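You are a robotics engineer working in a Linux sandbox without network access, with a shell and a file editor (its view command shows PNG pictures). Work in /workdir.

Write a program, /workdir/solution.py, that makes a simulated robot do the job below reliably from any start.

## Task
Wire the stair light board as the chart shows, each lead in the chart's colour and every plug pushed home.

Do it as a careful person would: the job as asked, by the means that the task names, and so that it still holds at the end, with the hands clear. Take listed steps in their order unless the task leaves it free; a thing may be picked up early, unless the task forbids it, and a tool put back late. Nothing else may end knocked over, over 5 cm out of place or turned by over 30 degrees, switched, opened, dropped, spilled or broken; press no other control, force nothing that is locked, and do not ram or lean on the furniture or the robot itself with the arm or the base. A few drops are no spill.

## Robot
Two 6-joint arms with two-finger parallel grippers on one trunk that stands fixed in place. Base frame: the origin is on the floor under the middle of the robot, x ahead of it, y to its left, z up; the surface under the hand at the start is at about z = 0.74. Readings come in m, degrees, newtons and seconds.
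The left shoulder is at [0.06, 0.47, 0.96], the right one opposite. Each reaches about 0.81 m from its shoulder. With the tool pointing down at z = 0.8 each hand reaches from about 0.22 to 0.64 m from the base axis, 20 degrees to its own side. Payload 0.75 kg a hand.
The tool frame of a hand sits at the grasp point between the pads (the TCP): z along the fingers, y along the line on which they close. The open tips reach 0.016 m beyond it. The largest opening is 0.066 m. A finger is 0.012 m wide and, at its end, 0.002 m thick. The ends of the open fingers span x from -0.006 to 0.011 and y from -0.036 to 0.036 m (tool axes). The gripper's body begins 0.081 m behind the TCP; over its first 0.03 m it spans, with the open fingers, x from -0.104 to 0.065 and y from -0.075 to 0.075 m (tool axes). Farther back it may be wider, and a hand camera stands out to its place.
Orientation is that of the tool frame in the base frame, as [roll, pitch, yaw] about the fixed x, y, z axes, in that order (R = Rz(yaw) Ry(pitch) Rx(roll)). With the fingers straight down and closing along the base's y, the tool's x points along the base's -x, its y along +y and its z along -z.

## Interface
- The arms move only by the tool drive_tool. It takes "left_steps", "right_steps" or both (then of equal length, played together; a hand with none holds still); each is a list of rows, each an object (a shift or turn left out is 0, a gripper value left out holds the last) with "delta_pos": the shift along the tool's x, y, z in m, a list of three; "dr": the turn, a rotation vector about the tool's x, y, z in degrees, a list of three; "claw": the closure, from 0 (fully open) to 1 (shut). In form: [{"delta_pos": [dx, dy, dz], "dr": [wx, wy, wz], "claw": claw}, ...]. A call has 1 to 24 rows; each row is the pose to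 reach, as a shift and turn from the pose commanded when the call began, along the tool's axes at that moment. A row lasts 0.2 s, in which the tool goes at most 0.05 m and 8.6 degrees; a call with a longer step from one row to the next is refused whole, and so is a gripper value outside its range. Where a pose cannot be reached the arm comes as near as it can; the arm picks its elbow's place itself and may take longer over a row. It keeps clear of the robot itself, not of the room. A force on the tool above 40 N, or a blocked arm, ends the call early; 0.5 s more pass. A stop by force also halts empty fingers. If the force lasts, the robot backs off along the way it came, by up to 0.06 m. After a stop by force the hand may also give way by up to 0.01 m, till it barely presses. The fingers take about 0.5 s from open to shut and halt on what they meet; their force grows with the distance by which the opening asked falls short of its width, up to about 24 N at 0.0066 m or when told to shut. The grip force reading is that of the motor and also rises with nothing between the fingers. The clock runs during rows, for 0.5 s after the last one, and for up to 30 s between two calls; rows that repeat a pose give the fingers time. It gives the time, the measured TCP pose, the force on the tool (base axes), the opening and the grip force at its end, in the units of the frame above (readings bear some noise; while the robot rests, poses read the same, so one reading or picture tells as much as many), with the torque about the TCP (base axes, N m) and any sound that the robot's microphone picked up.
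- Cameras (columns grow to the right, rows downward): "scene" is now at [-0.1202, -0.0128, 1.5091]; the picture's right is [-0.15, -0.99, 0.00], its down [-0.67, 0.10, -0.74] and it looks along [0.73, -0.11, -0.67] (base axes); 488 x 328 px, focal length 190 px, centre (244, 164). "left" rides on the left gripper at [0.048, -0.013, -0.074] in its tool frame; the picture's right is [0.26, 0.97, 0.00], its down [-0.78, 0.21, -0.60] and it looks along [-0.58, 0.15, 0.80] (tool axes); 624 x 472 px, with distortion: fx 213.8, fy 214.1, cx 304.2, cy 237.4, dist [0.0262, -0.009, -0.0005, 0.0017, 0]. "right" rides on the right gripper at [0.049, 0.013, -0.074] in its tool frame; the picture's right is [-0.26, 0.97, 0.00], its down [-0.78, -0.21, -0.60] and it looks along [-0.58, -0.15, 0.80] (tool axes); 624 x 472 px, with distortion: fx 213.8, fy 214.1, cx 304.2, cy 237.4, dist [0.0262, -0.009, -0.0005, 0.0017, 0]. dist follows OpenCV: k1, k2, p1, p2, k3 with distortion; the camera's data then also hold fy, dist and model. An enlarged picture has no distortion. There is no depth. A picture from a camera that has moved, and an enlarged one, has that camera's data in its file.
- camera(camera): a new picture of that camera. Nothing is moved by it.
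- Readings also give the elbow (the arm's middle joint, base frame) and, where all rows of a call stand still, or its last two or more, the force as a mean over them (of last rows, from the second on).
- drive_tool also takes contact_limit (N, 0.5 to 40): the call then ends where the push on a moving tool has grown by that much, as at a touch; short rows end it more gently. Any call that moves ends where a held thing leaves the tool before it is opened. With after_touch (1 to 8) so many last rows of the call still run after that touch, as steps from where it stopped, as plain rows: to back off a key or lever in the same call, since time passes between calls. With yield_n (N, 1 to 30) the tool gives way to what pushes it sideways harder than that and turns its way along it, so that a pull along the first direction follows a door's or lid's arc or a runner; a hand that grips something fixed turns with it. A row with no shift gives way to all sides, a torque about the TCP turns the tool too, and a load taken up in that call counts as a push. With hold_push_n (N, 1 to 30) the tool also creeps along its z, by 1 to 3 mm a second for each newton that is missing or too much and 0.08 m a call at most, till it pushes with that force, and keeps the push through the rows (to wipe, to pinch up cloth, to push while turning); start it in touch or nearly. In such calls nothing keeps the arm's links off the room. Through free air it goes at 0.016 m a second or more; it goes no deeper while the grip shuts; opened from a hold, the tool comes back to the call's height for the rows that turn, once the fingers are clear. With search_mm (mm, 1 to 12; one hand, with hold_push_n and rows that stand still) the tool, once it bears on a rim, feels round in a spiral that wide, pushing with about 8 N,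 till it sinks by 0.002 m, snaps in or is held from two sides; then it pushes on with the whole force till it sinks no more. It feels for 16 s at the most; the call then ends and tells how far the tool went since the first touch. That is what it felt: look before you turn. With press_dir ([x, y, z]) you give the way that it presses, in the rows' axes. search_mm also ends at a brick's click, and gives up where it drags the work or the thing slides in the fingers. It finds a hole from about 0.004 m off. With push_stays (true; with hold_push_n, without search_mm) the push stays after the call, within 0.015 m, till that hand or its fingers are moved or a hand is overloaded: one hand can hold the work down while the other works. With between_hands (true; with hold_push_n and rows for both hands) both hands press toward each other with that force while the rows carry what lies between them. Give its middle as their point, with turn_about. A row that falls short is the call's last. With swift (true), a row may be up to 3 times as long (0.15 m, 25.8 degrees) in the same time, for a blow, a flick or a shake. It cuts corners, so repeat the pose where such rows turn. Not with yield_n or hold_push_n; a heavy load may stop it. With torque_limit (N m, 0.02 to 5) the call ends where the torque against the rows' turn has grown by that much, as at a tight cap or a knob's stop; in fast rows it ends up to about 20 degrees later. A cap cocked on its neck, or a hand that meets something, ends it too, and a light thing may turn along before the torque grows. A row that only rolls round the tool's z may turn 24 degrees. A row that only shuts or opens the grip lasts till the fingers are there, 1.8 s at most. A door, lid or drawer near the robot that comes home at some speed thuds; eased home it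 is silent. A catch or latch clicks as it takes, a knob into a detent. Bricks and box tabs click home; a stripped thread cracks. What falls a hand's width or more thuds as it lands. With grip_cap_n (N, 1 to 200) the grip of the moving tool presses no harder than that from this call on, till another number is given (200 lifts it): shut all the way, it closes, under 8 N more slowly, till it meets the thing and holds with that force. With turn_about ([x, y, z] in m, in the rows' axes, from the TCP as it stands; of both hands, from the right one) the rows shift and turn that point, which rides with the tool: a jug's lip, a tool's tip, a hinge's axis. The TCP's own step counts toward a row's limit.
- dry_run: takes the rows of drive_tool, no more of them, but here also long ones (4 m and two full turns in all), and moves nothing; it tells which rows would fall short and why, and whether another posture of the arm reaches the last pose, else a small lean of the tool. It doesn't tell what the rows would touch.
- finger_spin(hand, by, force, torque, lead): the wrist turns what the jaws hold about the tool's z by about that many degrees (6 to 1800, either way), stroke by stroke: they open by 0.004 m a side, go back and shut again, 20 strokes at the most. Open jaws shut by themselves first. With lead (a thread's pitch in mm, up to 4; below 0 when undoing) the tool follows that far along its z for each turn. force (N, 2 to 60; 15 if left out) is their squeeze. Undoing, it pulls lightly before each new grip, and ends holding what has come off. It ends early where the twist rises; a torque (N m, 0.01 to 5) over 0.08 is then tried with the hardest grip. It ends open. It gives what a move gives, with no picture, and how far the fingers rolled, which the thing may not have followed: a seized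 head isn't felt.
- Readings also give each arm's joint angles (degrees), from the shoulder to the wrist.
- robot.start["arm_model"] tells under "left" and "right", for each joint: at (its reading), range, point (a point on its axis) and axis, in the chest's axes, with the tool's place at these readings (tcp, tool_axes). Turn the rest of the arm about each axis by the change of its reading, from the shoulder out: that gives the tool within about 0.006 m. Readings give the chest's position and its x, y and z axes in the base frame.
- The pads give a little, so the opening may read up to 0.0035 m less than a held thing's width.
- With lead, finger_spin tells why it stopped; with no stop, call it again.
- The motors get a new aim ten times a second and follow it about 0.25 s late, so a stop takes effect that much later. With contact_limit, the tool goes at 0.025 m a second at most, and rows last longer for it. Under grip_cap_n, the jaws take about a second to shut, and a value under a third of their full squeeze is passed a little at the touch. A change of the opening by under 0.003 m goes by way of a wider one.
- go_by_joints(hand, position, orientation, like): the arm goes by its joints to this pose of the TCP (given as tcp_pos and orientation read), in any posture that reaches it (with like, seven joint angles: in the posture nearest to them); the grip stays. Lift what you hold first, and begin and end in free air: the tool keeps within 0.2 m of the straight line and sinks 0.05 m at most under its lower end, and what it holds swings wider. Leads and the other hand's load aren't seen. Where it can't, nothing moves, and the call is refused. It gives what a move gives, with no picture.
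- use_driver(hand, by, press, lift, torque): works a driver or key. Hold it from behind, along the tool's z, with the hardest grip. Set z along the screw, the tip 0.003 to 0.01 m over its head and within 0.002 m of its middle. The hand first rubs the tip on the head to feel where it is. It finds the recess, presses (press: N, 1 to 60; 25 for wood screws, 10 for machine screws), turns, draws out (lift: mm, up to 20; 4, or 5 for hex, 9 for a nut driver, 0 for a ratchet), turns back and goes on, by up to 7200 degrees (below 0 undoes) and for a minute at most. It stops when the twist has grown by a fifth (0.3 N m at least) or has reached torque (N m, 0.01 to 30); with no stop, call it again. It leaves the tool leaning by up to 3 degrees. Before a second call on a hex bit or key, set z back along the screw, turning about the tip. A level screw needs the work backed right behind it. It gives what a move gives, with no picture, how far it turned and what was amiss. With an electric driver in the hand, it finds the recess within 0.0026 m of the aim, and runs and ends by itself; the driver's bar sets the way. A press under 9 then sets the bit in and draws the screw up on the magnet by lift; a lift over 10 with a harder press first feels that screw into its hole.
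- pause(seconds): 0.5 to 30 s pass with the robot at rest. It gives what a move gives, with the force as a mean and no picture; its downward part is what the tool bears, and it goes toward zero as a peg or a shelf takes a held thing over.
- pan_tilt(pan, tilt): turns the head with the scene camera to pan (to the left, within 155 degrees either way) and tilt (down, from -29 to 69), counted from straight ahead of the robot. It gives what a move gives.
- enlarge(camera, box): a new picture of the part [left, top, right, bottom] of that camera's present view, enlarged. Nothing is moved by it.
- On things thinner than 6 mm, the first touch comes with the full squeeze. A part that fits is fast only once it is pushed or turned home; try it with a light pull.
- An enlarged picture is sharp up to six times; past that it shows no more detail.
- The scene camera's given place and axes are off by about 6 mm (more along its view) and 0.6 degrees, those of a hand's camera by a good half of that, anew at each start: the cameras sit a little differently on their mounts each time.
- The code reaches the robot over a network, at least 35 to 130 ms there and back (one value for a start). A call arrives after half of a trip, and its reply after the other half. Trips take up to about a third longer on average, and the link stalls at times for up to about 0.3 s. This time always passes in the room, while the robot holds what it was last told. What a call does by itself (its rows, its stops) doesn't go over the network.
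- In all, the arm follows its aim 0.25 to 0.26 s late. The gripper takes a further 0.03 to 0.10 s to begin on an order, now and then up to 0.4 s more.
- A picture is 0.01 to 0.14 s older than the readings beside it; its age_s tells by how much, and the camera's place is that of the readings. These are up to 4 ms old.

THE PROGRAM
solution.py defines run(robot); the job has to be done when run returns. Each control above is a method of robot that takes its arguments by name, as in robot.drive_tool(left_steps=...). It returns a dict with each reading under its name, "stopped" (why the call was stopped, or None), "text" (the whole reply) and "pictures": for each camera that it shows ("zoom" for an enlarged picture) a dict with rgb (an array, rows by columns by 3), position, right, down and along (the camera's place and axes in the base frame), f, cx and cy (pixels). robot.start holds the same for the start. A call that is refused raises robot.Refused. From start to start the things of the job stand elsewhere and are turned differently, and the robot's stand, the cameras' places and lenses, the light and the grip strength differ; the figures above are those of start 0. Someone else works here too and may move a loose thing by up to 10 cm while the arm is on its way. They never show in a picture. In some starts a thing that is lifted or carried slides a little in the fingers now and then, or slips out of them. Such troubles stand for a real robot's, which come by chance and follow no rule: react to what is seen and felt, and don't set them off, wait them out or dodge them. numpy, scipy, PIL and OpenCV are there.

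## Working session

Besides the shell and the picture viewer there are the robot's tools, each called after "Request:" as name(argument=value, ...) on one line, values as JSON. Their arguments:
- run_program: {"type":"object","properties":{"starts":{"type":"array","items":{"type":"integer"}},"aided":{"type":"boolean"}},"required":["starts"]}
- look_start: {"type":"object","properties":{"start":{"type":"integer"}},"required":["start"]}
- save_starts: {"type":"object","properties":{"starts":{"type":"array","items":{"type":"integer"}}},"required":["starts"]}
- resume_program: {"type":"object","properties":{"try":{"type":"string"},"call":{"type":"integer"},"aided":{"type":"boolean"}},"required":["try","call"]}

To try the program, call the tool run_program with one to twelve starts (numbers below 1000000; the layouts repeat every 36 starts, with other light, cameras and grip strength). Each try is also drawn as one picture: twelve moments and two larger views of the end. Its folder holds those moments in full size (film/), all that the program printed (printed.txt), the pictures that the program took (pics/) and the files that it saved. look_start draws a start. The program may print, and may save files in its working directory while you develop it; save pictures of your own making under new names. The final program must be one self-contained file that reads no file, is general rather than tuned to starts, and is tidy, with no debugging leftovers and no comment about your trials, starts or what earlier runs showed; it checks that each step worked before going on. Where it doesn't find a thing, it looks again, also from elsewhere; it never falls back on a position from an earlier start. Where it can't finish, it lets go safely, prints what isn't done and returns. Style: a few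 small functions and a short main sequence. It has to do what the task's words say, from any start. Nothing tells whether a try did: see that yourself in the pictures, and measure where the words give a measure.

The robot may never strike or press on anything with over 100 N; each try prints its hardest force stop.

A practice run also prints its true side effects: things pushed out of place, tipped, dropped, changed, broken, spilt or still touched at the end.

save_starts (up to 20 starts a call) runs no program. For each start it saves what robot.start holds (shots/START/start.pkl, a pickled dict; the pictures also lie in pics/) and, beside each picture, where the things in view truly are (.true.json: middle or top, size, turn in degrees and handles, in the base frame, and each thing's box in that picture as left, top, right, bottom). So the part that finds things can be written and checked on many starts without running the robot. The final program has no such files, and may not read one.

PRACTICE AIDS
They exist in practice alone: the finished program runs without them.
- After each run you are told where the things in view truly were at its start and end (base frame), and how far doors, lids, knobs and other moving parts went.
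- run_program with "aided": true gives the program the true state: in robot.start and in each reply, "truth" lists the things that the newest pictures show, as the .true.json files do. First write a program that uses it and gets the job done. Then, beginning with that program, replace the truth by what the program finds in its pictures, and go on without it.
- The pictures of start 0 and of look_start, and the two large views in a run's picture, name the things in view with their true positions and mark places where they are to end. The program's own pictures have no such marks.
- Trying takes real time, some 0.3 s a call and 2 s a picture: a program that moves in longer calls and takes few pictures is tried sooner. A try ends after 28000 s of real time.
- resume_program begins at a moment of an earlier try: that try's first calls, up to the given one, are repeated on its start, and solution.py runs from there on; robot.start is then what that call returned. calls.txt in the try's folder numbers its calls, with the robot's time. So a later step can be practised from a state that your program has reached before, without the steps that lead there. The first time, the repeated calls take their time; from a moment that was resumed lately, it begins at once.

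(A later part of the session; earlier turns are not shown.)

```bash
cd /workdir && cat src/f_work.py
```

```text
# ---------------------------------------------------------------- picking up and carrying


def column(hand, q):
    """The joint angles that lift the hand straight up from these, over all that stands on the table."""
    pose = forward(hand, q)
    x, y, z = apply(pose, PAD)
    return [joints_near(hand, q, pose[:3, :3], PAD, np.array([x, y, max(z, height)])) for height in (0.88, 0.98)]


def joints_for(hand, q, pose):
    return joints_near(hand, q, pose[:3, :3], PAD, apply(pose, PAD))


def backed_off(pose, distance):
    return shifted(pose, -distance * pose[:3, 2])


def go_to(arm, goal):
    """Bring the hand to these joint angles: up, across and down."""
    arm.travel([*column(arm.hand, arm.joints()), *column(arm.hand, goal)[::-1], goal], 0.045)


def park(arm):
    """Rise and go to the parking place by the joints, which also makes the command exact again after a stop."""
    for _ in range(3):
        with suppress(Trouble):
            if apply(arm.pose(), PAD)[2] < 0.95:
                arm.travel(column(arm.hand, arm.joints()), 0.045)
            if not np.allclose(arm.command + arm.offsets, PARKED):
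                arm.swing(PARKED)


def search(rig, scene, centres):
    """Look for loose plugs from above these places, with the hands' cameras."""
    obstacles = scene.obstacles(Plug(np.zeros(3), UP))
    for arm, centre in itertools.product(rig.arms.values(), centres):
        toward = bearing(arm.hand, centre)
        pose = hand_pose(np.r_[centre[:2], 1.02] - 0.06 * level(toward), toward, 0.3)
        q = joints_for(arm.hand, np.clip(inverse(arm.hand, pose), JOINT_LOW + 0.1, JOINT_HIGH - 0.1), pose)
        reached = forward(arm.hand, q)
        if norm(reached[:3, 3] - pose[:3, 3]) < 0.02 and crowding(arm.hand, reached, obstacles) < 1:
            go_to(arm, inverse(arm.hand, backed_off(reached, 0.01)))
            add_loose(arm.look(centre, 0.2), scene)
            park(arm)


def hover(arm, scene, plug, grasp):
    scene.trying = (arm.hand, grasp.q)
    pose = backed_off(grasp_pose(scene, plug, grasp.across, grasp.angle)[0], 0.03)
    go_to(arm, joints_for(arm.hand, grasp.q, pose))


def rest_height(way):
    """How high over its floor the middle of a plug is that lies flat or, held up by its cable, on its front."""
    return RADIUS * norm(way[:2]) + BODY / 2 * abs(way[2])


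def see_standing(arm, scene, colour, place):
    """A plug in its socket, as the hand's camera shows it, and the gap between the two."""
    hole = np.r_[place[:2], scene.board[2, 3]]
    view = arm.look(hole + BODY / 2 * UP, 0.036)
    hole, rim = fit_socket(view, hole, 0.003)

    def prior(fit):
        return [*(fit.middle + BODY / 2 * fit.way - hole)[:2] / 0.0003, *fit.way[:2] / 0.03]

    fit, share = max((fit_plug(view, colour, Plug(hole + (BODY / 2 + gap) * UP, -UP), prior)
                      for gap in (0, 0.004, 0.008)), key=lambda result: result[1])
    note('standing', mm(hole - place)[:2], round(rim, 2), round(share, 2), 'gap', mm((fit.middle - hole)[2] - BODY / 2), truth_gap(arm.rig, fit))
    if min(share, rim) < 0.45:
        raise Trouble(f'the {colour} plug was not made out in its socket')
    return fit, (fit.middle - hole)[2] - BODY / 2


def locate(arm, scene, colour, plug):
    """A plug on the table or in a socket, as the hand's camera shows it; None if it is not there."""
    if stands(plug):
        return see_standing(arm, scene, colour, plug.middle)[0]
    view = arm.look(plug.middle, 0.036)
    floor = plug.middle[2] - rest_height(plug.way)

    def prior(fit):
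        return 2 * np.arcsinh([(fit.middle[2] - floor - rest_height(fit.way)) / 0.0015, max(0, fit.way[2]) / 0.03])

    fit, share = fit_plug(view, colour, plug, prior)
    if share < 0.93:
        seen = [other for other in loose_plugs(view, scene, colour) if norm(other.middle - plug.middle) < 0.025]
        ways = [(guess, unit(sign * level(azimuth_of(guess.way)) - dip * UP))
                for guess in (fit, *seen) for sign in (1, -1) for dip in (0, 0.3, 0.6)]
        guesses = [Plug(view.on_level(view.project(guess.middle), floor + rest_height(way)), way)
                   for guess, way in ways]
        fit, share = max([(fit, share)] + [fit_plug(view, colour, guess, prior) for guess in guesses],
                         key=lambda result: result[1])
    note('locate', mm(fit.middle - plug.middle), fit.way.round(2), round(share, 2), truth_gap(arm.rig, fit))
    return fit if share > 0.55 else None


def bar_the_way(arm, scene, plug, grasp):
    """A plug that is elsewhere each time is rolling about: set the fingers down in its path, so that it stops."""
    note('BAR THE WAY')
    pose = grasp_pose(scene, plug, grasp.across, grasp.angle)[0]
    arm.settle(pose[:3, :3], PAD, apply(pose, PAD), 0.003, 0.002)
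    arm.rig.call('pause', seconds=25)


def check_hold(arm):
    if not 0.008 < arm.reading('width') < 0.0135:
        raise Trouble(f'the {arm.hand} hand does not hold the plug')


def close_on(arm, scene, plug, grasp):
    """Close in on a plug from a hover and grip it."""
    pose = grasp_pose(scene, plug, grasp.across, grasp.angle)[0]
    arm.settle(pose[:3, :3], PAD, apply(backed_off(pose, 0.014), PAD), 0.002, 0.004)
    arm.settle(pose[:3, :3], PAD, apply(pose, PAD), 0.0015, 0.0012)
    miss = apply(arm.pose(), PAD) - apply(pose, PAD)
    note('at grasp', mm([miss @ plug.way, miss @ pose[:3, 1], miss @ grasp.across]))
    if abs(miss @ plug.way) > 0.0045 or abs(miss @ pose[:3, 1]) > 0.003 or miss @ grasp.across < -0.003:
        raise Trouble('the fingers did not get round the plug')
    arm.grip(0)
    held = plug.moved(inv(arm.pose()))
    arm.held, arm.freshly_held = Plug(held.middle * [1, 0, 1], unit(held.way * [1, 0, 1])), True
    note('gripped', arm.reading('width'), told(arm.held))
    check_hold(arm)


def pick_up(arm, scene, colour, plan, anchor=None):
    """Look at the plan's plug from near by, choose the grasp anew and take the plug."""
    plug, pick = plan.plug, plan.pick
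    arm.grip(GAP)
    for leave_to_change in (10, 10, 0.25):
        hover(arm, scene, plug, pick)
        found = locate(arm, scene, colour, plug)
        if not found:
            if len(scene.setbacks) > 1:
                bar_the_way(arm, scene, plug, pick)
            raise Trouble(f'the {colour} plug is not where it was seen')
        plug, before = found, pick
        scene.loose = [(c, plug if c == colour and norm(p.middle - plug.middle) < 0.025 else p) for c, p in scene.loose]
        options = [grasp._replace(cost=grasp.cost + 0.5 * (norm(grasp.q - before.q) > 0.1))
                   for grasp in picks(scene, arm.hand, plug, scene.obstacles(plug), ANY_ANGLE)
                   if norm(grasp.q - before.q) < leave_to_change]
        pick = (pair_up(scene, plug, options, plan.socket, [plan.seat], anchor) if plan.seat
                else best(Plan(grasp.cost, plug, grasp) for grasp in options)).pick
        if not pick:
            raise Trouble(f'the fingers cannot get at the {colour} plug')
        if norm(pick.q - before.q) < 0.25:
            return close_on(arm, scene, plug, pick)


def carry(arm, goal, places, turned, pace):
    """Take the pads through some places, the hand having made these parts of its turn to the goal's axes."""
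    here, path = arm.joints(), []
    for place, part in zip(places, turned):
        q = here + part * (goal - here)
        path.append(joints_near(arm.hand, q, forward(arm.hand, q)[:3, :3], PAD, place))
    arm.travel(path, pace)


def draw_clear(arm, scene, colour):
    """A cable that lies against the board may be caught under its edge: draw it away before lifting it."""
    held = arm.held.moved(arm.pose())
    cable = np.array([plug.middle - back * plug.way for plug in scene.lying(colour) if side_by_side(plug, held)
                      for back in np.linspace(0.03, 0.12, 10)]).reshape(-1, 3)
    against = np.all(np.abs(apply(inv(scene.board), cable)[:, :2]) < BOARD_HALF + 0.012, axis=1)
    if held.middle[2] < BOARD_Z - 0.01 and against.any():
        away = np.sign(apply(inv(scene.board), held.middle)[0]) * scene.board[:3, 0]
        note('DRAW CLEAR')
        places = apply(arm.pose(), PAD) + 0.025 * UP + np.outer([0.015, 0.08, 0.16], away)
        carry(arm, arm.joints(), places, np.zeros(len(places)), 0.02)


def over_socket(arm, scene, plan):
    """Where the pads are when the pin is a little over the socket."""
    return scene.socket(plan.socket) + 0.022 * UP + forward(arm.hand, plan.seat.q)[:3, :3] @ (PAD - arm.held.tip)


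def lay_out(arm, scene, plan):
    """Lift the lead clear, let its hanging plug come to rest and touch down, and lay it out toward the socket."""
    start, end = apply(arm.pose(), PAD), over_socket(arm, scene, plan)
    spot = touch_down(scene, plan.socket, plan.seat, plan.trail)
    lifted, high = (np.r_[place[:2], 1.125] for place in (start, spot))
    carry(arm, plan.seat.q, [(start + lifted) / 2, lifted, (lifted + high) / 2, high], [0, 0, 0.5, 1], 0.035)
    arm.rig.call('pause', seconds=4.5)
    check_hold(arm)
    note('hang', hang(arm, scene, plan))
    parts = np.linspace(0, 1, 7)[:, None]
    carry(arm, plan.seat.q, spot + (end - spot) * parts ** [1, 1, 1.5], np.ones(len(parts)), 0.022)


def carry_low(arm, scene, goal, end, anchor):
    """Carry a plug to a place over the things on the board, as high as its cable allows."""
    places = np.linspace(apply(arm.pose(), PAD), end, 5)
    spans = norm((places - scene.socket(anchor))[:, :2], axis=1) if anchor else 0
    places[:, 2] = scene.board[2, 3] + np.clip(0.03 + np.sqrt(np.maximum(0.135 ** 2 - spans ** 2, 0)), 0.065, 0.11)
    carry(arm, goal, [*places, end], [0, 0.15, 0.4, 0.7, 1, 1], 0.025)


def let_go(arm):
    arm.relax()
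    arm.grip(GAP)
    arm.held = None
    arm.travel([joints_for(arm.hand, arm.joints(), backed_off(arm.pose(), 0.05))], 0.025)


def put_down(arm, scene, wire):
    """Lower the held plug onto a free place where it can be picked up well."""
    plan = plan_rest(scene, arm, wire)
    note('PUT DOWN', told_plan(scene, plan))
    if plan.pick:
        pose = grasp_pose(scene, plan.plug, plan.pick.across, plan.pick.angle)[0]
        lowest = min(apply(pose, arm.held.tip)[2] - 0.002, apply(pose, arm.held.middle)[2] - RADIUS)
        place = apply(pose, PAD) + max(0.001, scene.floor(plan.plug.middle) + 0.001 - lowest) * UP
        carry_low(arm, scene, plan.pick.q, place + 0.01 * UP, scene.anchor(wire))
        arm.settle(pose[:3, :3], PAD, place, 0.01, 0.002)


def lay_back(arm, scene, strand):
    """Grip a toppled loop of cable lightly at this place and swing it over its plugs to the back."""
    socket = min(map(scene.socket, SOCKETS), key=lambda socket: norm(socket - strand))
    hinge = np.array([socket[0], strand[1], socket[2] + 0.04])
    slant = np.arctan2(hinge[0] - strand[0], strand[2] - hinge[2])
    poses = []
    for swing, lean in zip(np.linspace(0, slant + 1.2, 6), np.radians(np.linspace(-10, 30, 6))):
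        pose = hand_pose(hinge + about(1, swing) @ (strand - hinge), np.pi, lean)
        poses.append(shifted(pose, -pose[:3, :3] @ (PAD * [1, 1, 0.2])))
    arm.grip(0.03)
    go_to(arm, inverse(arm.hand, poses[0]))
    arm.settle(poses[0][:3, :3], PAD, apply(poses[0], PAD), 0.003, 0.003)
    note('at loop', strand, tell_loop(arm, strand))
    arm.grip(0, force=4)
    note('gripped loop', arm.reading('width'), tell_loop(arm, strand))
    arm.travel([inverse(arm.hand, pose) for pose in poses[1:]], 0.015)
    note('carried loop', tell_loop(arm, strand))


# ---------------------------------------------------------------- plugging in

def pivot_of(held):
    """The point of a held plug's axis that lies between the pads."""
    return held.middle + ((PAD - held.middle) @ held.way) * held.way


def swivelled(held, way, slide=0.0):
    pivot = pivot_of(held)
    return Plug(pivot + ((held.middle - pivot) @ held.way + slide) * way, way)


def fit_held(sights, tool, guesses, play):
    """The best fit, from these guesses, of a plug that can slide and turn between the pads; and its shares."""
    def fit_from(guess):
        def prior(fit):
            held = fit.moved(inv(tool))
            return [held.middle[1] / 0.001, held.way[1] / 0.02, np.cross(guess.way, held.way)[1] / play,
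                    np.cross(guess.way, held.middle - guess.middle)[1] / (0.0006 * len(sights))]

        fit, shares = fit_outline(sights, guess.moved(tool), prior, 0.004)
        return fit.moved(inv(tool)), shares

    return max(map(fit_from, guesses), key=lambda result: sum(result[1]))


def see_held(arm, colour, hole, *guesses):
    """Measure how the plug sits between the fingers; gives the socket's place as the same picture has it.

    The hand's own camera hardly shows how far the plug has turned, so the other hand looks on from the side.
    Where a cable hides the plug or the socket, it gives None.
    """
    check_hold(arm)
    plug = arm.held.moved(arm.pose())
    view, side = (eye.look([plug.middle - 0.025 * plug.way, plug.tip, hole], 0.012) for eye in (arm, arm.other))
    (seen, rim), (beside, side_rim) = fit_socket(view, hole), fit_socket(side, hole, 0.007)
    hole, tool = seen if rim > 0.3 else hole, arm.pose_in(view)
    sights = [sight_of_held(each, colour, tool) for each in (view, side.at(shifted(side.pose, hole - beside)))]
    likely = [swivelled(guess, guess.way, slide) for guess in (arm.held, *guesses) for slide in (0, 0.004, -0.004)]
    slipped = [swivelled(arm.held, about(1, angle) @ UP, slide)
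               for slide in (0.004, -0.003, -0.01) for angle in np.radians(range(25, 131, 15))]
    play = 0.012 if arm.freshly_held else 0.04
    for starts in (likely, slipped) if side_rim > 0.55 else ():
        held, shares = fit_held(sights, tool, starts, 0.1)
        note('side', told(held), np.round(shares, 2), round(side_rim, 2), mm(hole - beside))
        if min(shares) > 0.45 and sum(shares) > 1.25:
            likely, play = [held], 0.012
            break
    held, (share,) = fit_held(sights[:1], tool, likely, play)
    if share < 0.6:
        other, (better,) = fit_held(sights[:1], tool, slipped, 0.06)
        note('wide', told(held), round(share, 2), '->', told(other), round(better, 2))
        held, share = (other, better) if better > share + 0.2 else (held, share)
    note('held', told(held), [round(float(share), 2)], truth_gap(arm.rig, held.moved(tool)))
    if share > 0.45:
        arm.held, arm.freshly_held = held, False
    return hole if share > 0.45 and rim > 0.3 else None


def line_up(arm, colour, hole, axes):
    """Look at the pin and the socket together; gives the socket's place as the camera has it."""
    arm.settle(axes, arm.held.tip, hole + 0.011 * UP, 0.005, 0.005)
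    seen = see_held(arm, colour, hole)
    if seen is None:
        raise Trouble(f'the {colour} plug was not made out over its socket')
    note('socket', mm(seen - hole), 'tip', mm(apply(arm.pose(), arm.held.tip) - seen))
    pivot = pivot_of(arm.held)
    if (not 0.025 < norm(arm.held.tip - pivot) < 0.042 or norm(pivot - PAD) > 0.008
            or angle_between(axes @ arm.held.way, -UP) > 1):
        raise Trouble(f'the {colour} plug has slipped in the fingers')
    return seen


def depth_in(arm, hole):
    return hole[2] - apply(arm.pose(), arm.held.tip)[2]


def at_mouth(arm, hole):
    return norm((apply(arm.pose(), arm.held.tip) - hole)[:2]) < 0.004 or depth_in(arm, hole) > 0.0045


def set_in(arm, hole, axes):
    """Lower the pin onto the socket's rim and slide it on the way it slants, so that it drops into the mouth."""
    ahead = unit((axes @ arm.held.way - 0.15 * axes[:, 2]) * [1, 1, 0])
    arm.settle(axes, arm.held.tip, hole - 0.0012 * ahead + 0.003 * UP, 0.0011, 0.003)
    note('over', mm(apply(arm.pose(), arm.held.tip) - hole), ahead.round(1))
    for along in (-0.0012, 0, 0.0015):
        if depth_in(arm, hole) < 0.0025:
            arm.steer(axes, arm.held.tip, hole + along * ahead - 0.003 * UP, touching=True)
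            note('set in', mm(apply(arm.pose(), arm.held.tip) - hole), truth_gap(arm.rig, arm.held.moved(arm.pose())))


def stand_up(arm, hole, axes):
    """With the pin in the socket's mouth, let the plug pivot upright in a light grip."""
    pivot, pointing = pivot_of(arm.held), axes @ arm.held.way
    length, outward = norm(arm.held.tip - pivot), -unit(pointing * [1, 1, 0])
    slant = angle_between(pointing, -UP)
    arm.grip(0, force=7)
    for slant in np.linspace(slant, 0.04, 2 + int(slant / 0.13))[1:]:
        place = hole + (length - 0.0035) * (np.cos(slant) * UP + np.sin(slant) * outward)
        place[2] = min(place[2], apply(arm.pose(), pivot)[2] + 0.001)
        arm.steer(axes, pivot, place, touching=True)
    if (apply(arm.pose(), pivot) - place) @ outward > 0.002:
        arm.steer(axes, pivot, place, touching=True)
    arm.grip(0)
    note('vaulted', mm((apply(arm.pose(), pivot) - hole) @ outward))


def push_home(arm, hole):
    """Push the held plug straight down, harder and harder, till it snaps in."""
    pivot, axes = pivot_of(arm.held), arm.pose()[:3, :3]
    axes = turn(0.6 * np.cross(axes @ arm.held.way, -UP)) @ axes
    for force in (1, 4, 8, 11, 14, 17, 20, 23):
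        place = apply(arm.pose(), pivot)
        aside = (hole - place) * [1, 1, 0]
        place += aside * max(0, 1 - 0.0005 / max(norm(aside), 1e-6))
        arm.bear(axes, pivot, place - 0.0035 * UP, force)
        note('push', force, mm(apply(arm.pose(), pivot) - hole), mm(depth_in(arm, hole)), arm.reading('force'), truth_gap(arm.rig, arm.held.moved(arm.pose())))
        if arm.rig.snapped:
            arm.bear(axes, pivot, apply(arm.pose(), pivot) - 0.001 * UP, max(force, 12) + 3)
        grounded = apply(arm.pose(), FINGERS)[:, 2].min() < hole[2] + 0.0005
        if arm.rig.snapped or grounded or (force > 1 and depth_in(arm, hole) < 0.003):
            return


def draw_out(arm, most=14):
    """Draw the held plug straight up out of the socket, pulling harder and harder, up to this force."""
    pose = arm.pose()
    for force in range(2, most + 1, 3):
        with suppress(Trouble):
            arm.bear(pose[:3, :3], PAD, np.r_[apply(pose, PAD)[:2], apply(arm.pose(), PAD)[2] + 0.003], -force)
        note('pull', force, mm(arm.pose()[:3, 3] - pose[:3, 3]), arm.reading('force'))
        if arm.pose()[2, 3] > pose[2, 3] + 0.012:
            return
    raise Trouble('the plug does not come out')


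def finish(arm, scene, colour, socket, hole, tolerance):
    """Push a plug whose pin is in the socket home, let go and look at it; tells whether it was left there."""
    scene.standing.add(socket)
    arm.rig.snapped = False
    with suppress(Trouble):
        push_home(arm, hole)
    snapped = arm.rig.snapped
    if not snapped or depth_in(arm, hole) < PIN - 0.003:
        see_held(arm, colour, hole)
    note('pushed', snapped, mm(depth_in(arm, hole)))
    if depth_in(arm, hole) < 0.007:
        scene.standing.remove(socket)
        return False
    gap = 0 if snapped and depth_in(arm, hole) > PIN - 0.003 else PIN - depth_in(arm, hole)
    let_go(arm)
    with suppress(Trouble):
        gap = see_standing(arm, scene, colour, hole)[1]
    if gap < tolerance:
        scene.home.add(socket)
    return True


def plug_in(arm, scene, colour, plan):
    hole, axes = scene.socket(plan.socket), forward(arm.hand, plan.seat.q)[:3, :3]
    scene.trying, sunk = (arm.hand, plan.seat.q), 0
    for _ in range(4):
        hole = line_up(arm, colour, hole, axes)
        set_in(arm, hole - sunk * (plan.seat.across + UP), axes)
        if at_mouth(arm, hole) and angle_between(axes @ arm.held.way, -UP) > 0.08:
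            stand_up(arm, hole, axes)
            way = unit((apply(inv(arm.pose()), hole - 0.004 * UP) - pivot_of(arm.held)) * [1, 0, 1])
            slanting, arm.held = arm.held, swivelled(arm.held, way, -0.004)
            see_held(arm, colour, hole, slanting)
        note('stood', mm(arm.held.moved(arm.pose()).tip - hole), np.degrees(angle_between(arm.held.moved(arm.pose()).way, -UP)).round())
        upright = angle_between(arm.pose()[:3, :3] @ arm.held.way, -UP) < 0.25
        if upright and at_mouth(arm, hole) and finish(arm, scene, colour, plan.socket, hole, 0.001):
            return
        # A pin that is stopped by the rim but seems to be below it is that much nearer to the camera than it looks.
        sunk = np.clip(depth_in(arm, hole), 0, 0.0025)
        draw_out(arm)
    raise Trouble(f'the {colour} plug did not go into {plan.socket}')
```

```bash
cd /workdir && cat src/g_main.py src/e_plan.py
```

```text
# ---------------------------------------------------------------- the job

def fetch(rig, scene, wire, plan):
    """Move a plug that lies badly to a better place."""
    note('FETCH', told_plan(scene, plan))
    arm = rig.arms[plan.pick.hand]
    pick_up(arm, scene, wire.colour, plan)
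    if not scene.anchor(wire):
        draw_clear(arm, scene, wire.colour)
    put_down(arm, scene, wire)
    let_go(arm)


def first_plug(rig, scene, wire):
    if not scene.lying(wire.colour):
        search(rig, scene, [np.array([0.48, scene.board[1, 3] + y, TABLE_Z]) for y in (0.35, 0, -0.35)])
    plugs = scene.lying(wire.colour)
    plan = best(plan_first(scene, wire, lead) for lead in leads_of(plugs))
    note('PLAN', told_plan(scene, plan))
    if plan.cost > HOPELESS:
        plan = plan_any(scene, plugs)
        if not plan.pick:
            raise Trouble(f'no {wire.colour} lead is within reach')
        return fetch(rig, scene, wire, plan)
    scene.strangers[wire] = [plug for plug in plugs if not side_by_side(plug, plan.plug)]
    arm = rig.arms[plan.pick.hand]
    pick_up(arm, scene, wire.colour, plan)
    draw_clear(arm, scene, wire.colour)
    lay_out(arm, scene, plan)
    plug_in(arm, scene, wire.colour, plan)


def lay_again(rig, scene, wire, anchor):
    """Pull a lead's first plug again, to lay its other plug down better."""
    plan = plan_first(scene, wire, [scene.seated(anchor)])
    note('LAY AGAIN', told_plan(scene, plan))
    if not plan.pick:
        raise Trouble(f'the plug in {anchor} cannot be pulled')
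    arm = rig.arms[plan.pick.hand]
    pick_up(arm, scene, wire.colour, plan)
    scene.home.remove(anchor)
    draw_out(arm, 50)
    scene.standing.remove(anchor)
    arm.freshly_held = False
    way_up = column(arm.hand, arm.joints())
    arm.travel(way_up)
    arm.swing(way_up[-1])  # An overload in the pull may have changed the command; this makes it exact again.
    lay_out(arm, scene, plan)
    plug_in(arm, scene, wire.colour, plan)


def free_end(scene, wire, anchor):
    """The loose plug of the lead that is plugged in here: it is near, it lies anew and it has no twin."""
    plugs = scene.lying(wire.colour)
    near = [plug for plug in plugs if norm(plug.middle - scene.socket(anchor)) < TETHER
            and all(norm(plug.middle - other.middle) > 0.008 for other in scene.strangers[wire])]
    return min(near, default=None, key=lambda plug: norm(plug.middle - scene.socket(anchor))
               + 0.1 * sum(side_by_side(plug, other) for other in plugs))


def second_plug(rig, scene, wire, anchor):
    if not free_end(scene, wire, anchor):
        search(rig, scene, [scene.socket(anchor)])
    plug = free_end(scene, wire, anchor)
    note('LANDED', plug and (mm(plug.moved(inv(scene.board)).middle), mm(norm(plug.middle - scene.socket(anchor))), np.degrees(azimuth_of(plug.moved(inv(scene.board)).way)).round()))
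    way_out = plan_any(scene, [plug] if plug else [])
    if way_out.cost > RISKY + 5 * scene.layings or len(scene.setbacks) > 3:
        scene.setbacks, scene.layings = [], scene.layings + 1
        return lay_again(rig, scene, wire, anchor)
    plan = plan_into(scene, plug, openings(scene, set(wire.ends) - {anchor}), scene.obstacles(plug), anchor)
    note('PLAN', told_plan(scene, plan))
    if plan.cost > HOPELESS or plan.pick.cost > max(RISKY, way_out.cost + 5):
        return fetch(rig, scene, wire, way_out)
    arm = rig.arms[plan.pick.hand]
    pick_up(arm, scene, wire.colour, plan, anchor)
    carry_low(arm, scene, plan.seat.q, over_socket(arm, scene, plan), anchor)
    plug_in(arm, scene, wire.colour, plan)


def press(rig, scene, wire, socket):
    """Take hold of a plug that stands in its socket and push it home."""
    plan = plan_any(scene, [scene.seated(socket)])
    note('PRESS', told_plan(scene, plan))
    if not plan.pick:
        raise Trouble(f'the plug in {socket} cannot be reached')
    arm = rig.arms[plan.pick.hand]
    pick_up(arm, scene, wire.colour, plan)
    finish(arm, scene, wire.colour, socket, scene.socket(socket), 0.002)
    if socket not in scene.home:
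        raise Trouble(f'the plug in {socket} did not go home')


def next_step(rig, scene, wire):
    half_in = [end for end in wire.ends if end in scene.standing and end not in scene.home]
    if half_in:
        press(rig, scene, wire, half_in[0])
    elif scene.anchor(wire):
        second_plug(rig, scene, wire, scene.anchor(wire))
    else:
        first_plug(rig, scene, wire)


def withdraw(arm, scene, wire):
    """Get the hand empty and out of the way, whatever has happened."""
    if arm.held and arm.reading('width') > 0.002:
        with suppress(Trouble):
            draw_out(arm)
            put_down(arm, scene, wire)
    for _ in range(3):
        with suppress(Trouble):
            if arm.held:
                let_go(arm)
    park(arm)


def lay_wire(rig, scene, wire):
    """Work on one wire, looking the table over after each step, till both its plugs are home."""
    scene.setbacks, scene.layings = [], 0
    for _ in range(10):
        if scene.home.issuperset(wire.ends):
            return
        snap(rig, scene)
        try:
            next_step(rig, scene, wire)
        except (Trouble, ValueError, cv2.error) as trouble:
            print(f'{wire.colour} lead: {trouble}')
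            note('TROUBLE', trouble if isinstance(trouble, Trouble) else traceback.format_exc())
            scene.setbacks.append(scene.trying)
        for arm in rig.arms.values():
            withdraw(arm, scene, wire)
        survey(rig, scene)


def clear_stand(rig, scene):
    """See to it that no loop of cable rests on the robot's stand; tells whether none does."""
    for _ in range(3):
        strand = toppled_strand(rig, scene)
        if strand is None:
            return True
        arm = rig.arms['left' if strand[1] > 0 else 'right']
        with suppress(Trouble):
            lay_back(arm, scene, strand)
        with suppress(Trouble):
            let_go(arm)
        park(arm)
        note('loop after', tell_loop(arm.other, strand))
        survey(rig, scene)
    return False


def set_up(rig):
    """Move the arms out of view, calibrate on the board, read the chart and find the leads."""
    for arm in rig.arms.values():
        park(arm)
    board = calibrate(rig, find_board(rig))
    for arm in rig.arms.values():
        park(arm)
    scene = Scene(board, *read_chart(rig, board))
    survey(rig, scene)
    return scene


def run(robot):
    rig = Rig(robot)
    try:
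        scene = set_up(rig)
    except Trouble as trouble:
        print(f'Nothing is wired: {trouble}.')
        return
    for _ in range(2):
        for wire in scene.wires:
            lay_wire(rig, scene, wire)
        clear = clear_stand(rig, scene)
    if not clear:
        print("Not done: a cable may still rest on the robot's stand.")
    missing = [socket for socket in SOCKETS if socket not in scene.home]
    print(f'Not done: no plug is home in {", ".join(missing)}.' if missing else 'All the leads are plugged home.')

# ---------------------------------------------------------------- planning

PAD, GAP = np.array([0.0025, 0, 0.0105]), 0.02
TETHER, LANDINGS = 0.22, (0.095, 0.12, 0.145)
RISKY, HOPELESS = 10, 25

# Where the free plug's pin hangs when a lead is held by its other plug.
HANG_AHEAD, HANG_DROP = 0.05, 0.215

ANY_ANGLE = range(50, 141, 10)


def block(x, y, z, step=0.01):
    """Points on the faces of a box."""
    ticks = [np.linspace(low, high, 2 + int((high - low) / step)) for low, high in (x, y, z)]
    points = np.stack(np.meshgrid(*ticks), -1).reshape(-1, 3)
    return points[np.any((points == points.min(axis=0)) | (points == points.max(axis=0)), axis=1)]


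# The right hand with some room round it: fingers, rail, the two cameras and the body.
FINGERS = np.array([[x, side * y, 0.016 - t] for t in np.linspace(0, 0.09, 16) for side in (-1, 1)
                    for x in np.linspace(-0.006 - 0.14 * t, 0.011 + 0.12 * t, 4)
                    for y in (GAP / 2, GAP / 2 + 0.002 + 0.41 * t)])
HAND_POINTS = np.concatenate([
    FINGERS, block((-0.039, 0.039), (-0.079, 0.079), (-0.11, -0.077)),
    block((0.035, 0.07), (-0.007, 0.033), (-0.1, -0.068)), block((-0.116, -0.03), (-0.029, 0.029), (-0.135, -0.09)),
    block((-0.045, 0.045), (-0.045, 0.045), (-0.245, -0.11), 0.02)])


class Grasp(NamedTuple):
    """How a hand takes a plug: the way that the fingers cross it and their angle to its pin."""
    cost: float
    hand: str
    across: np.ndarray
    angle: float
    q: np.ndarray


class Plan(NamedTuple):
    """A plug, how it is picked up, how it is held in its socket, and where the lead's other plug is laid."""
    cost: float
    plug: Plug = None
    pick: Grasp = None
    socket: str = None
    seat: Grasp = None
    trail: np.ndarray = None


def best(plans):
    return min(plans, key=lambda plan: plan.cost, default=Plan(np.inf))


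def crowding(hand, pose, obstacles):
    """The cost of the hand's being at this pose among the things on the table."""
    points = apply(pose @ MIRROR[hand], HAND_POINTS) + 0.0015 * UP
    hard, soft, cables = (np.maximum(height_at(heights, points) - points[:, 2], 0) for heights in obstacles)
    return HOPELESS * (hard.max() > 0) + 200 * hard.max() + norm(soft) / 0.05 + min(norm(cables) / 0.015, 12)


def grasp_pose(scene, plug, across, angle):
    """The tool's pose on a plug, a little behind its middle, and how far the floor keeps the pads off its axis."""
    across = unit(across - (across @ plug.way) * plug.way)
    z = np.cos(angle) * plug.way + np.sin(angle) * across
    x = np.sin(angle) * plug.way - np.cos(angle) * across
    axes = np.array([x, np.cross(z, x), z]).T
    pose = frame(plug.middle - 0.005 * plug.way - axes @ PAD, axes)
    floor = min(scene.floor(plug.middle), plug.middle[2] - RADIUS)
    lift = max(0, floor + 0.0005 - apply(pose, FINGERS)[:, 2].min()) / max(0.5, -across[2])
    return shifted(pose, -lift * across), lift


def grasps(scene, hand, plug, obstacles, choices):
    """Those of the choices, each a cost, a way across and an angle, that the hand can take."""
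    found, sunk = [], max(0, scene.floor(plug.middle) + RADIUS - plug.middle[2]) * UP
    for cost, across, angle in choices:
        pose, lift = grasp_pose(scene, plug, across, angle)
        q = inverse(hand, pose)
        if leeway(q) > 4 and lift < 0.0055:
            cost += crowding(hand, shifted(pose, sunk), obstacles) + (lift / 0.0035) ** 4
            cost += (8 / leeway(q)) ** 2 + np.exp(-(q[4] / 0.15) ** 2)
            cost += sum(2 * np.exp(-norm(q - failed) ** 2 / 0.1) for by, failed in scene.setbacks if by == hand)
            found += [Grasp(cost, hand, across, angle, q)] * bool(cost < HOPELESS)
    return found


def upright_grasps(scene, hand, plug, obstacles):
    """The grasps with which a hand can push on a standing plug; best along the arm, where it is stiff."""
    return grasps(scene, hand, plug, obstacles, [
        ((swing / 35) ** 2 + ((angle - 40) / 25) ** 2,
         level(bearing(hand, plug.middle) + np.radians(swing)), np.radians(angle))
        for swing in range(-75, 76, 15) for angle in range(30, 56, 5)])


def picks(scene, hand, plug, obstacles, angles=range(60, 111, 10)):
    """The grasps with which a hand can take a plug that lies, or one that stands in a socket."""
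    if stands(plug):
        return upright_grasps(scene, hand, plug, obstacles)
    down = unit(plug.way[2] * plug.way - UP)
    return grasps(scene, hand, plug, obstacles, [
        ((roll / 16) ** 2, turn(np.radians(roll) * plug.way) @ down, np.radians(angle))
        for roll in (0, -8, 8, -16, 16) for angle in angles])


def heading(grasp):
    """The azimuth in which the cable leaves the hand, counted on through the turns of the wrist."""
    q = grasp.q
    rough = MIRROR[grasp.hand][1, 1] * (q[0] - q[5] - q[3] * np.cos(q[4]))
    return rough + wrapped(azimuth_of(forward(grasp.hand, q)[:3, 1]) - np.pi / 2 - rough)


def pair_up(scene, plug, picks, socket, seats, anchor=None):
    """The pick and the seat that go best together: with little to tip, and no cable wound round the hand."""
    if not picks or not seats:
        return Plan(np.inf)
    tipping = np.abs(np.subtract.outer([g.angle for g in picks], [g.angle for g in seats]))
    costs = np.add.outer([g.cost for g in picks], [g.cost for g in seats])
    costs += (tipping / np.radians(30)) ** 2 + HOPELESS * (tipping > np.radians(51))
    if anchor:
        before, after = (azimuth_of(scene.socket(anchor) - end) for end in (plug.middle, scene.socket(socket)))
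        first, last = (np.array([heading(g) for g in group]) for group in (picks, seats))
        wound = np.subtract.outer(wrapped(before - first) + first + wrapped(after - before), last)
        costs += np.minimum((wound / 2.2) ** 4, 8)
    i, j = np.unravel_index(costs.argmin(), costs.shape)
    return Plan(costs[i, j], plug, picks[i], socket, seats[j])


def openings(scene, sockets, also=()):
    """For each hand and each of the sockets, the grasps with which it could push a plug in there."""
    plugs = {socket: scene.seated(socket) for socket in sockets}
    return [(hand, socket, upright_grasps(scene, hand, plug, scene.obstacles(plug, also)))
            for hand in HANDS for socket, plug in plugs.items()]


def plan_into(scene, plug, openings, obstacles, anchor=None):
    """How a plug best goes through one of the openings."""
    options = {hand: picks(scene, hand, plug, obstacles) for hand in {hand for hand, _, seats in openings if seats}}
    return best(pair_up(scene, plug, options[hand], socket, seats, anchor) for hand, socket, seats in openings if seats)


def lying_at(scene, point, way):
    return Plug(np.r_[point[:2], scene.floor(point) + RADIUS], way)


def roughness(scene, plug, obstacles):
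    """The cost of what stands or falls away round a place where a plug is to lie."""
    axes = np.array([plug.way, np.cross(UP, plug.way), UP])
    around = plug.middle + block((-0.03, 0.03), (-0.02, 0.02), (0, 0), 0.005) @ axes
    heights = np.maximum(height_at(obstacles.hard, around), height_at(obstacles.cables, around))
    steps = np.abs(heights - (plug.middle[2] - RADIUS))
    return np.mean(np.minimum(steps / 0.001, 15)) + HOPELESS * (plug.middle[0] < scene.near_edge())


def entanglement(scene, plug):
    """The cost of laying a plug down on or near the leads that lie on the table."""
    leads = [other.middle - back * other.way for _, other in scene.loose for back in (0, 0.04, 0.08, 0.12)]
    return max((6 * np.exp(-(norm(point - plug.middle) / 0.045) ** 2) for point in leads), default=0)


def trails(scene, socket, other):
    """The cost of each way in which a lead may trail from its first socket, wherever about there its plug lands."""
    onward, ways = openings(scene, [other], [socket]), [level(np.radians(angle)) for angle in range(0, 360, 20)]
    others = np.maximum(scene.obstacles(scene.seated(socket)).soft, scene.cables)
    costs = np.zeros((len(ways), len(LANDINGS)))
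    for (i, way), (j, distance) in itertools.product(enumerate(ways), enumerate(LANDINGS)):
        plug = lying_at(scene, scene.socket(socket) + distance * way, way)
        obstacles = scene.obstacles(plug, [socket])
        crossed = height_at(others, scene.socket(socket) + np.outer(np.linspace(0.02, distance + 0.05, 40), way))
        costs[i, j] = (roughness(scene, plug, obstacles) + entanglement(scene, plug)
                       + 200 * np.mean(np.maximum(crossed - BOARD_Z - 0.015, 0)))
        if costs[i, j] < HOPELESS:
            costs[i, j] += plan_into(scene, plug, onward, obstacles, socket).cost
    costs = np.minimum(costs, HOPELESS) @ [0.25, 0.45, 0.3]
    return list(zip((costs + (np.roll(costs, 1) + np.roll(costs, -1)) / 2) / 4, ways))


def touch_down(scene, socket, seat, trail):
    """Where the pads are when the hanging plug of a lead that is to trail this way touches down."""
    landing = scene.socket(socket) + 0.145 * trail
    return np.r_[landing[:2], scene.floor(landing) + HANG_DROP] - HANG_AHEAD * seat.across


def plan_first(scene, wire, plugs):
    """How a lead with these plugs best goes into one of the wire's sockets, its other plug being laid down handy."""
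    after = scene.without(plugs)
    options = {socket: trails(after, socket, other) for socket, other in itertools.permutations(wire.ends)}
    middle = np.mean([SOCKETS[end] for end in wire.ends], axis=0)

    def trail_for(socket, seat):
        def strain(way):
            reach = norm(touch_down(scene, socket, seat, way) - shoulder(seat.hand))
            return (angle_between(way, seat.across) / 2) ** 6 + (max(0, reach - 0.68) / 0.025) ** 2

        return min(((cost + strain(way), way) for cost, way in options[socket]), key=lambda option: option[0])

    def rated(socket, seat):
        far_hand = MIRROR[seat.hand][1, 1] * middle[0] < -0.005
        # A loop that is begun at its outer end gets a twist that topples it toward the stand.
        topples = abs(SOCKETS[socket][0]) > abs(middle[0]) and apply(scene.board, middle)[0] < STAND_EDGE + 0.09
        return seat._replace(cost=seat.cost + trail_for(socket, seat)[0] + 3 * far_hand + 7 * topples)

    choices = [(hand, socket, [rated(socket, seat) for seat in seats])
               for hand, socket, seats in openings(after, wire.ends)]
    plan = best(plan_into(scene, plug, choices, scene.obstacles(plug)) for plug in plugs)
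    return plan._replace(trail=trail_for(plan.socket, plan.seat)[1]) if plan.seat else plan


def side_by_side(plug, other):
    return norm(other.middle - plug.middle) < 0.06


def leads_of(plugs):
    """The plugs in groups: those that lie side by side belong to one lead."""
    groups = {tuple(side_by_side(plug, other) for other in plugs) for plug in plugs}
    return [list(itertools.compress(plugs, group)) for group in groups]


def plan_any(scene, plugs):
    """The easiest way to get hold of one of these plugs."""
    return best(Plan(grasp.cost, plug, grasp) for plug in plugs for hand in HANDS
                for grasp in picks(scene, hand, plug, scene.obstacles(plug), ANY_ANGLE))


def plan_rest(scene, arm, wire):
    """Where the held plug is best laid down, its cable toward its other end, to be taken up again for the wire."""
    anchor = scene.anchor(wire)
    centre = scene.socket(anchor) if anchor else apply(arm.pose(), PAD)
    onward = openings(scene, [end for end in wire.ends if end != anchor])
    held = angle_between(arm.held.way, UP)
    angles = [angle for angle in ANY_ANGLE if -6 < angle - np.degrees(held) < 45]
    plans = []
    for distance, way in itertools.product(LANDINGS, map(level, np.radians(range(0, 360, 20)))):
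        plug = lying_at(scene, centre + distance * way, way)
        obstacles = scene.obstacles(plug)
        options = picks(scene, arm.hand, plug, obstacles, angles)
        if options:
            cost = roughness(scene, plug, obstacles)
            cost += min(plan_into(scene, plug, onward, obstacles, anchor).cost, HOPELESS)
            plans += [Plan(cost + grasp.cost + 4 * (grasp.angle - held) ** 2 + norm(grasp.q - arm.joints()),
                           plug, grasp) for grasp in options]
    return best(plans)
```

```bash
cd /workdir && cat src/b_vision.py
```

```text
# ---------------------------------------------------------------- pictures

class View:
    """A picture without distortion and the pose of the camera that took it."""

    def __init__(self, picture, pose):
        self.rgb, self.pose = picture['rgb'], pose
        self.f, self.centre = picture['f'], np.array([picture['cx'], picture['cy']]) - 0.5

    def at(self, pose):
        """The same picture with the camera's pose put right."""
        view = copy.copy(self)
        view.pose = pose
        return view

    def project(self, points):
        local = apply(inv(self.pose), points)
        return self.f * local[..., :2] / np.maximum(local[..., 2:], 1e-4) + self.centre

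    def ray(self, pixels):
        flat = (pixels - self.centre) / self.f
        return np.concatenate([flat, np.ones_like(flat[..., :1])], -1) @ self.pose[:3, :3].T

    def on_level(self, pixels, z):
        ray = self.ray(pixels)
        return self.pose[:3, 3] + ray * (z - self.pose[2, 3]) / ray[..., 2:]

    def pixel_size(self, point):
        return apply(inv(self.pose), point)[2] / self.f

    def shows(self, pixels):
        return np.all((pixels > 1) & (pixels < np.array(self.rgb.shape[1::-1]) - 2), axis=-1)

    def sample(self, pixels, image=None):
        pixels = np.clip(pixels, -9, 9999).astype(np.float32)
        return cv2.remap(self.rgb if image is None else image, pixels, None, cv2.INTER_LINEAR)

    def flatten(self, plane, half, step):
        """The picture laid onto the x-y plane of a frame, and the place of each pixel in it."""
        x, y = np.meshgrid(np.arange(-half[0], half[0], step), np.arange(-half[1], half[1], step))
        places = np.dstack([x, y, np.zeros_like(x)])
        return self.sample(self.project(apply(plane, places))), places


def camera_pose(picture):
    axes = np.array([picture['right'], picture['down'], picture['along']]).T
    return frame(picture['position'], turn(turn_of(axes)))


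def disc(diameter):
    size = max(1, int(diameter) | 1)
    return cv2.getStructuringElement(cv2.MORPH_ELLIPSE, (size, size))


def colour_mask(rgb, colour):
    r, g, b = np.moveaxis(rgb.astype(np.float32), -1, 0)
    if colour == 'red':
        mask = (r > 1.5 * np.maximum(g, b) + 15) & (g < 1.6 * b + 20)
    elif colour == 'yellow':
        mask = (np.minimum(r, g) > 1.55 * b + 15) & (g > 0.6 * r) & (r > 0.85 * g)
    else:
        mask = (b > 1.3 * g + 6) & (b > 1.6 * r + 25)
    return mask.astype(np.uint8)


def colour_strength(rgb, colour):
    weights = {'red': (1, -0.5, -0.5), 'yellow': (0.5, 0.5, -1), 'blue': (-1, 0, 1)}[colour]
    return rgb.astype(np.float32) @ np.array(weights, np.float32)


def tends_to(rgb, colour):
    """Where this one of the leads' colours is the nearest."""
    strengths = [colour_strength(rgb, other) / np.sqrt(2 if other == 'blue' else 1.5) for other in COLOURS]
    return np.argmax(strengths, axis=0) == COLOURS.index(colour)


def cable_mask(view, colour, near, margin):
    """What has a lead's colour, thin lines that blend with their ground included, with a margin."""
    size = view.pixel_size(near)
    ridges = cv2.morphologyEx(colour_strength(view.rgb, colour), cv2.MORPH_TOPHAT, disc(0.008 / size)) > 30
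    return cv2.dilate(colour_mask(view.rgb, colour) | (ridges & tends_to(view.rgb, colour)), disc(2 * margin / size))


def cable_voxels(views, colour, points, margin):
    """Which of a grid of points have a lead's colour in all the views."""
    return np.all([view.sample(view.project(points).reshape(len(points), -1, 2),
                               cable_mask(view, colour, points.mean(axis=(0, 1, 2)), margin))
                   for view in views], axis=0).reshape(points.shape[:3])


def find_edges(view, image, pixels, normals, reach, inside=None):
    """Where the image falls off most steeply along each normal, and how steeply."""
    steps = np.arange(-reach - 2, reach + 2.01, 0.5)
    line = pixels[:, None] + steps[None, :, None] * normals[:, None]
    profile = view.sample(line, image)
    fall = cv2.GaussianBlur(profile[:, :-2] - profile[:, 2:], (5, 1), 1.0)
    score = fall * np.exp(-0.5 * (steps[1:-1] / (reach + 1)) ** 2)
    if inside is not None:
        score = score * (view.sample(line - 2.5 * normals[:, None], inside)[:, 1:-1] > 0.5)
    best = 1 + np.argmax(score[:, 1:-1], axis=1)
    rows = np.arange(len(best))
    a, b, c = fall[rows, best - 1], fall[rows, best], fall[rows, best + 1]
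    offset = steps[best + 1] + 0.5 * np.clip(0.5 * (a - c) / np.minimum(a - 2 * b + c, -1e-3), -1, 1)
    found = pixels + offset[:, None] * normals
    return found, np.where(view.shows(found) & (score[rows, best] > 0), b, 0)


# ---------------------------------------------------------------- finding the board

def dark_discs(view, plane, half, step=0.0007):
    """The middles, in the plane's frame, of dark round spots about the size of a socket."""
    flat, places = view.flatten(plane, half, step)
    grey = flat.max(axis=2)
    white = cv2.morphologyEx(grey, cv2.MORPH_CLOSE, np.ones((int(0.03 / step),) * 2))
    dark = ((grey < 0.6 * white) & (white > 70)).astype(np.uint8)
    dark = cv2.morphologyEx(dark, cv2.MORPH_OPEN, disc(0.003 / step))
    spots = []
    for outline in cv2.findContours(dark, cv2.RETR_EXTERNAL, cv2.CHAIN_APPROX_NONE)[0]:
        area = cv2.contourArea(outline)
        if 0.55 < area * step ** 2 / (np.pi * DISC_RADIUS ** 2) < 1.6:
            middle, (short, long), _ = cv2.fitEllipse(outline)
            if short > 0.68 * long and abs(area / (np.pi / 4 * short * long) - 1) < 0.035:
                spots.append(places[0, 0] + step * np.array([*middle, 0]))
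    return np.array(spots).reshape(-1, 3)


def vivid(rgb):
    return (np.ptp(rgb, axis=-1) > 0.42 * rgb.max(axis=-1)).astype(np.uint8)


def coloured_dots(view, plane, half, step=0.0007):
    """The middles, in the plane's frame, of the dots with which the chart draws its plugs."""
    flat, places = view.flatten(plane, half, step)
    depth = step * cv2.distanceTransform(vivid(flat), cv2.DIST_L2, 5)
    peaks = (depth > 0.0052) & (depth > cv2.dilate(depth, disc(0.016 / step)) - 0.001)
    count, labels, _, middles = cv2.connectedComponentsWithStats(peaks.astype(np.uint8))
    return np.array([places[0, 0] + step * np.array([*middles[n], 0]) for n in range(1, count)
                     if depth[labels == n].max() < 0.0105]).reshape(-1, 3)


def match_sockets(spots, yaws, farthest):
    """The turn and shift of the socket pattern that fits the spots best."""
    best, most = np.eye(4), 0
    for yaw in np.radians(yaws):
        pattern = SOCKET_POINTS @ about(2, yaw).T
        shifts = (spots[:, None] - pattern).reshape(-1, 3)
        gaps = norm(spots[None, :, None] - pattern[None, None] - shifts[:, None, None], axis=-1)
        scores = np.exp(-(gaps.min(axis=2) / 0.012) ** 2).sum(axis=1) - norm(shifts, axis=1)
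        scores[norm(shifts, axis=1) > farthest] = 0
        if scores.size and scores.max() > most:
            best, most = frame(shifts[scores.argmax()], about(2, yaw)), scores.max()
    return best


def sight_sockets(view, plane, find_spots, farthest, yaws=(-5, 0, 5)):
    """The pose of the socket pattern as this picture shows it, the sockets seen and their pixels; or None."""
    plane = plane @ match_sockets(find_spots(view, plane, BOARD_HALF + farthest), yaws, farthest)
    for gate in (0.018, 0.008, 0.003):
        spots = find_spots(view, plane, BOARD_HALF + 0.01, 0.0005)
        gaps = norm(spots[:, None] - SOCKET_POINTS, axis=-1)
        near = gaps.min(axis=1) < gate
        if near.sum() < 5:
            return None
        points = SOCKET_POINTS[gaps.argmin(axis=1)[near]]
        pixels = view.project(apply(plane, spots[near]))

        def misfit(six):
            return np.r_[(view.project(apply(plane @ nudge(six), points)) - pixels).ravel(), six[3:]]

        fit = least_squares(misfit, np.zeros(6), loss='soft_l1')
        plane = plane @ nudge(fit.x)
    return (plane, points, pixels) if np.abs(fit.fun).max() < 1.5 else None


# ---------------------------------------------------------------- finding plugs

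class Plug(NamedTuple):
    """The middle of a plug's body and the way that its pin points."""
    middle: np.ndarray
    way: np.ndarray

    @property
    def tip(self):
        return self.middle + (BODY / 2 + PIN) * self.way

    def moved(self, pose):
        return Plug(apply(pose, self.middle), pose[:3, :3] @ self.way)

    def changed(self, five):
        return Plug(self.middle + five[:3], unit(self.way + five[3:] @ square_to(self.way)))


def stands(plug):
    return plug.way[2] < -0.93


def silhouette(view, plug):
    """Points on the outline of a plug, from its middle, and their outward normals in the picture."""
    side = unit(np.cross(plug.way, view.pose[:3, 3] - plug.middle))
    angles = np.linspace(0, 2 * np.pi, 60, endpoint=False)
    ring = np.outer(np.cos(angles), side) + np.outer(np.sin(angles), np.cross(plug.way, side))
    corners = np.concatenate([along * plug.way + radius * ring for along, radius in BODY_PROFILE])
    hull = cv2.convexHull(view.project(plug.middle + corners).astype(np.float32), returnPoints=False)[:, 0]
    corners = corners[np.r_[hull, hull[0]]]
    sides = np.diff(view.project(plug.middle + corners), axis=0)
    lengths = norm(sides, axis=1) * np.where(np.abs(np.diff(corners @ plug.way)) > BODY / 2, 0.4, 1)
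    stations = np.interp((np.arange(100) + 0.5) / 100 * lengths.sum(), np.r_[0, np.cumsum(lengths)],
                         np.arange(len(corners)))
    index = stations.astype(int)
    points = corners[index] + (stations - index)[:, None] * np.diff(corners, axis=0)[index]
    bare = np.abs(points @ side) > np.where(points @ plug.way > 0, 0.0024, 0.0042)
    points, tangents = points[bare], sides[index[bare]]
    for sign in (-1, 1):
        sleeve = np.linspace(-0.0185 * plug.way + sign * 0.0035 * side, -0.0245 * plug.way + sign * 0.00265 * side, 8)
        points = np.r_[points, sleeve]
        tangents = np.r_[tangents, np.gradient(view.project(plug.middle + sleeve), axis=0)]
    normals = unit(tangents)[:, ::-1] * [1, -1]
    outward = view.project(plug.middle + points) - view.project(plug.middle)
    return points, normals * np.sign(np.sum(normals * outward, axis=1))[:, None]


class Sight(NamedTuple):
    """A view of a thing: an image that falls off at its outline, where its inside may be, and that outline."""
    view: View
    image: np.ndarray
    inside: np.ndarray
    outline: Callable

    def edges(self, thing, slack):
        """A measure of how far the thing, moved a little, is from the edges near it; and how many were sought."""
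        points, normals = self.outline(thing)
        if len(points) < 5:
            return lambda new: np.zeros(0), 0
        reach = slack / self.view.pixel_size(thing.middle)
        found, fall = find_edges(self.view, self.image, self.view.project(thing.middle + points), normals,
                                 max(1.5, reach), self.inside)

        def gaps(new):
            moved = new.middle + points + np.cross(np.cross(thing.way, new.way), points)
            return np.sum((self.view.project(moved) - found) * normals, axis=1)[fall > 3] / max(0.4, 0.2 * reach)

        return gaps, len(points)


def fit_outline(sights, guess, prior, slack):
    """Fit a round thing's outline to the sights; also gives the share of it that fits in each."""
    thing = guess
    for part in (1, 0.7, 0.4, 0.2, 0.1, 0.05):
        edges = [sight.edges(thing, part * slack) for sight in sights]

        def misfit(five):
            new = thing.changed(five)
            gaps = np.concatenate([measure(new) for measure, _ in edges])
            return np.r_[np.sign(gaps) * np.sqrt(np.log1p(gaps ** 2)), prior(new), five * [30, 30, 30, 1, 1]]

        thing = thing.changed(least_squares(misfit, np.zeros(5), x_scale=[1e-3] * 3 + [0.05] * 2, max_nfev=12).x)
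    return thing, [np.sum(np.abs(measure(thing)) < 2.47) / max(sought, 30) for measure, sought in edges]


def sight_of_plug(view, colour):
    def outline(plug):
        points, normals = silhouette(view, plug)
        return points - 0.45 * view.pixel_size(plug.middle) * normals @ view.pose[:3, :2].T, normals

    return Sight(view, colour_strength(view.rgb, colour), np.float32(colour_mask(view.rgb, colour)), outline)


def sight_of_held(view, colour, tool):
    """The sight of a plug in a hand at this pose, allowing for what the fingers hide and shade."""
    def outline(plug):
        points, normals = silhouette(view, plug)
        local, eye = apply(inv(tool), plug.middle + points), apply(inv(tool), view.pose[:3, 3])
        x, y, z = np.linspace(local, local + 0.05 * unit(eye - local), 20).T
        hidden = np.any((np.abs(y) > 0.0056) & (np.abs(y) < 0.016 - 0.41 * z) & (z < 0.017)
                        & (np.abs(x - 0.0025) < 0.0113 - 0.13 * z), axis=1)
        return points[~hidden], normals[~hidden]

    image = np.minimum(colour_strength(view.rgb, colour) * 180 / (view.rgb.max(axis=2) + np.float32(30)), 90)
    return Sight(view, image, np.float32(image > 25), outline)


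def fit_plug(view, colour, guess, prior):
    plug, (share,) = fit_outline([sight_of_plug(view, colour)], guess, prior, 0.004)
    return plug, share


def fit_socket(view, guess, slack=0.005):
    """The middle of the socket's dark disc near the guess, and the share of its rim that was seen."""
    ring = DISC_RADIUS * np.array([level(angle) for angle in np.linspace(0, 2 * np.pi, 60, endpoint=False)])

    def outline(socket):
        pixels = view.project(socket.middle + ring)
        normals = unit(np.roll(pixels, 1, axis=0) - np.roll(pixels, -1, axis=0))[:, ::-1] * [1, -1]
        return ring, normals * np.sign(np.sum(normals * (pixels - pixels.mean(axis=0)), axis=1))[:, None]

    grey = view.rgb.max(axis=2).astype(np.float32)
    white = np.percentile(view.sample(view.project(guess + 2 * ring)[None], grey), 70)
    sight = Sight(view, -np.minimum(grey, white), np.float32(grey < 0.5 * white), outline)
    socket, (share,) = fit_outline([sight], Plug(guess, UP),
                                   lambda fit: [(fit.middle[2] - guess[2]) / 0.0005, *fit.way[:2] * 500], slack)
    return socket.middle, share
```

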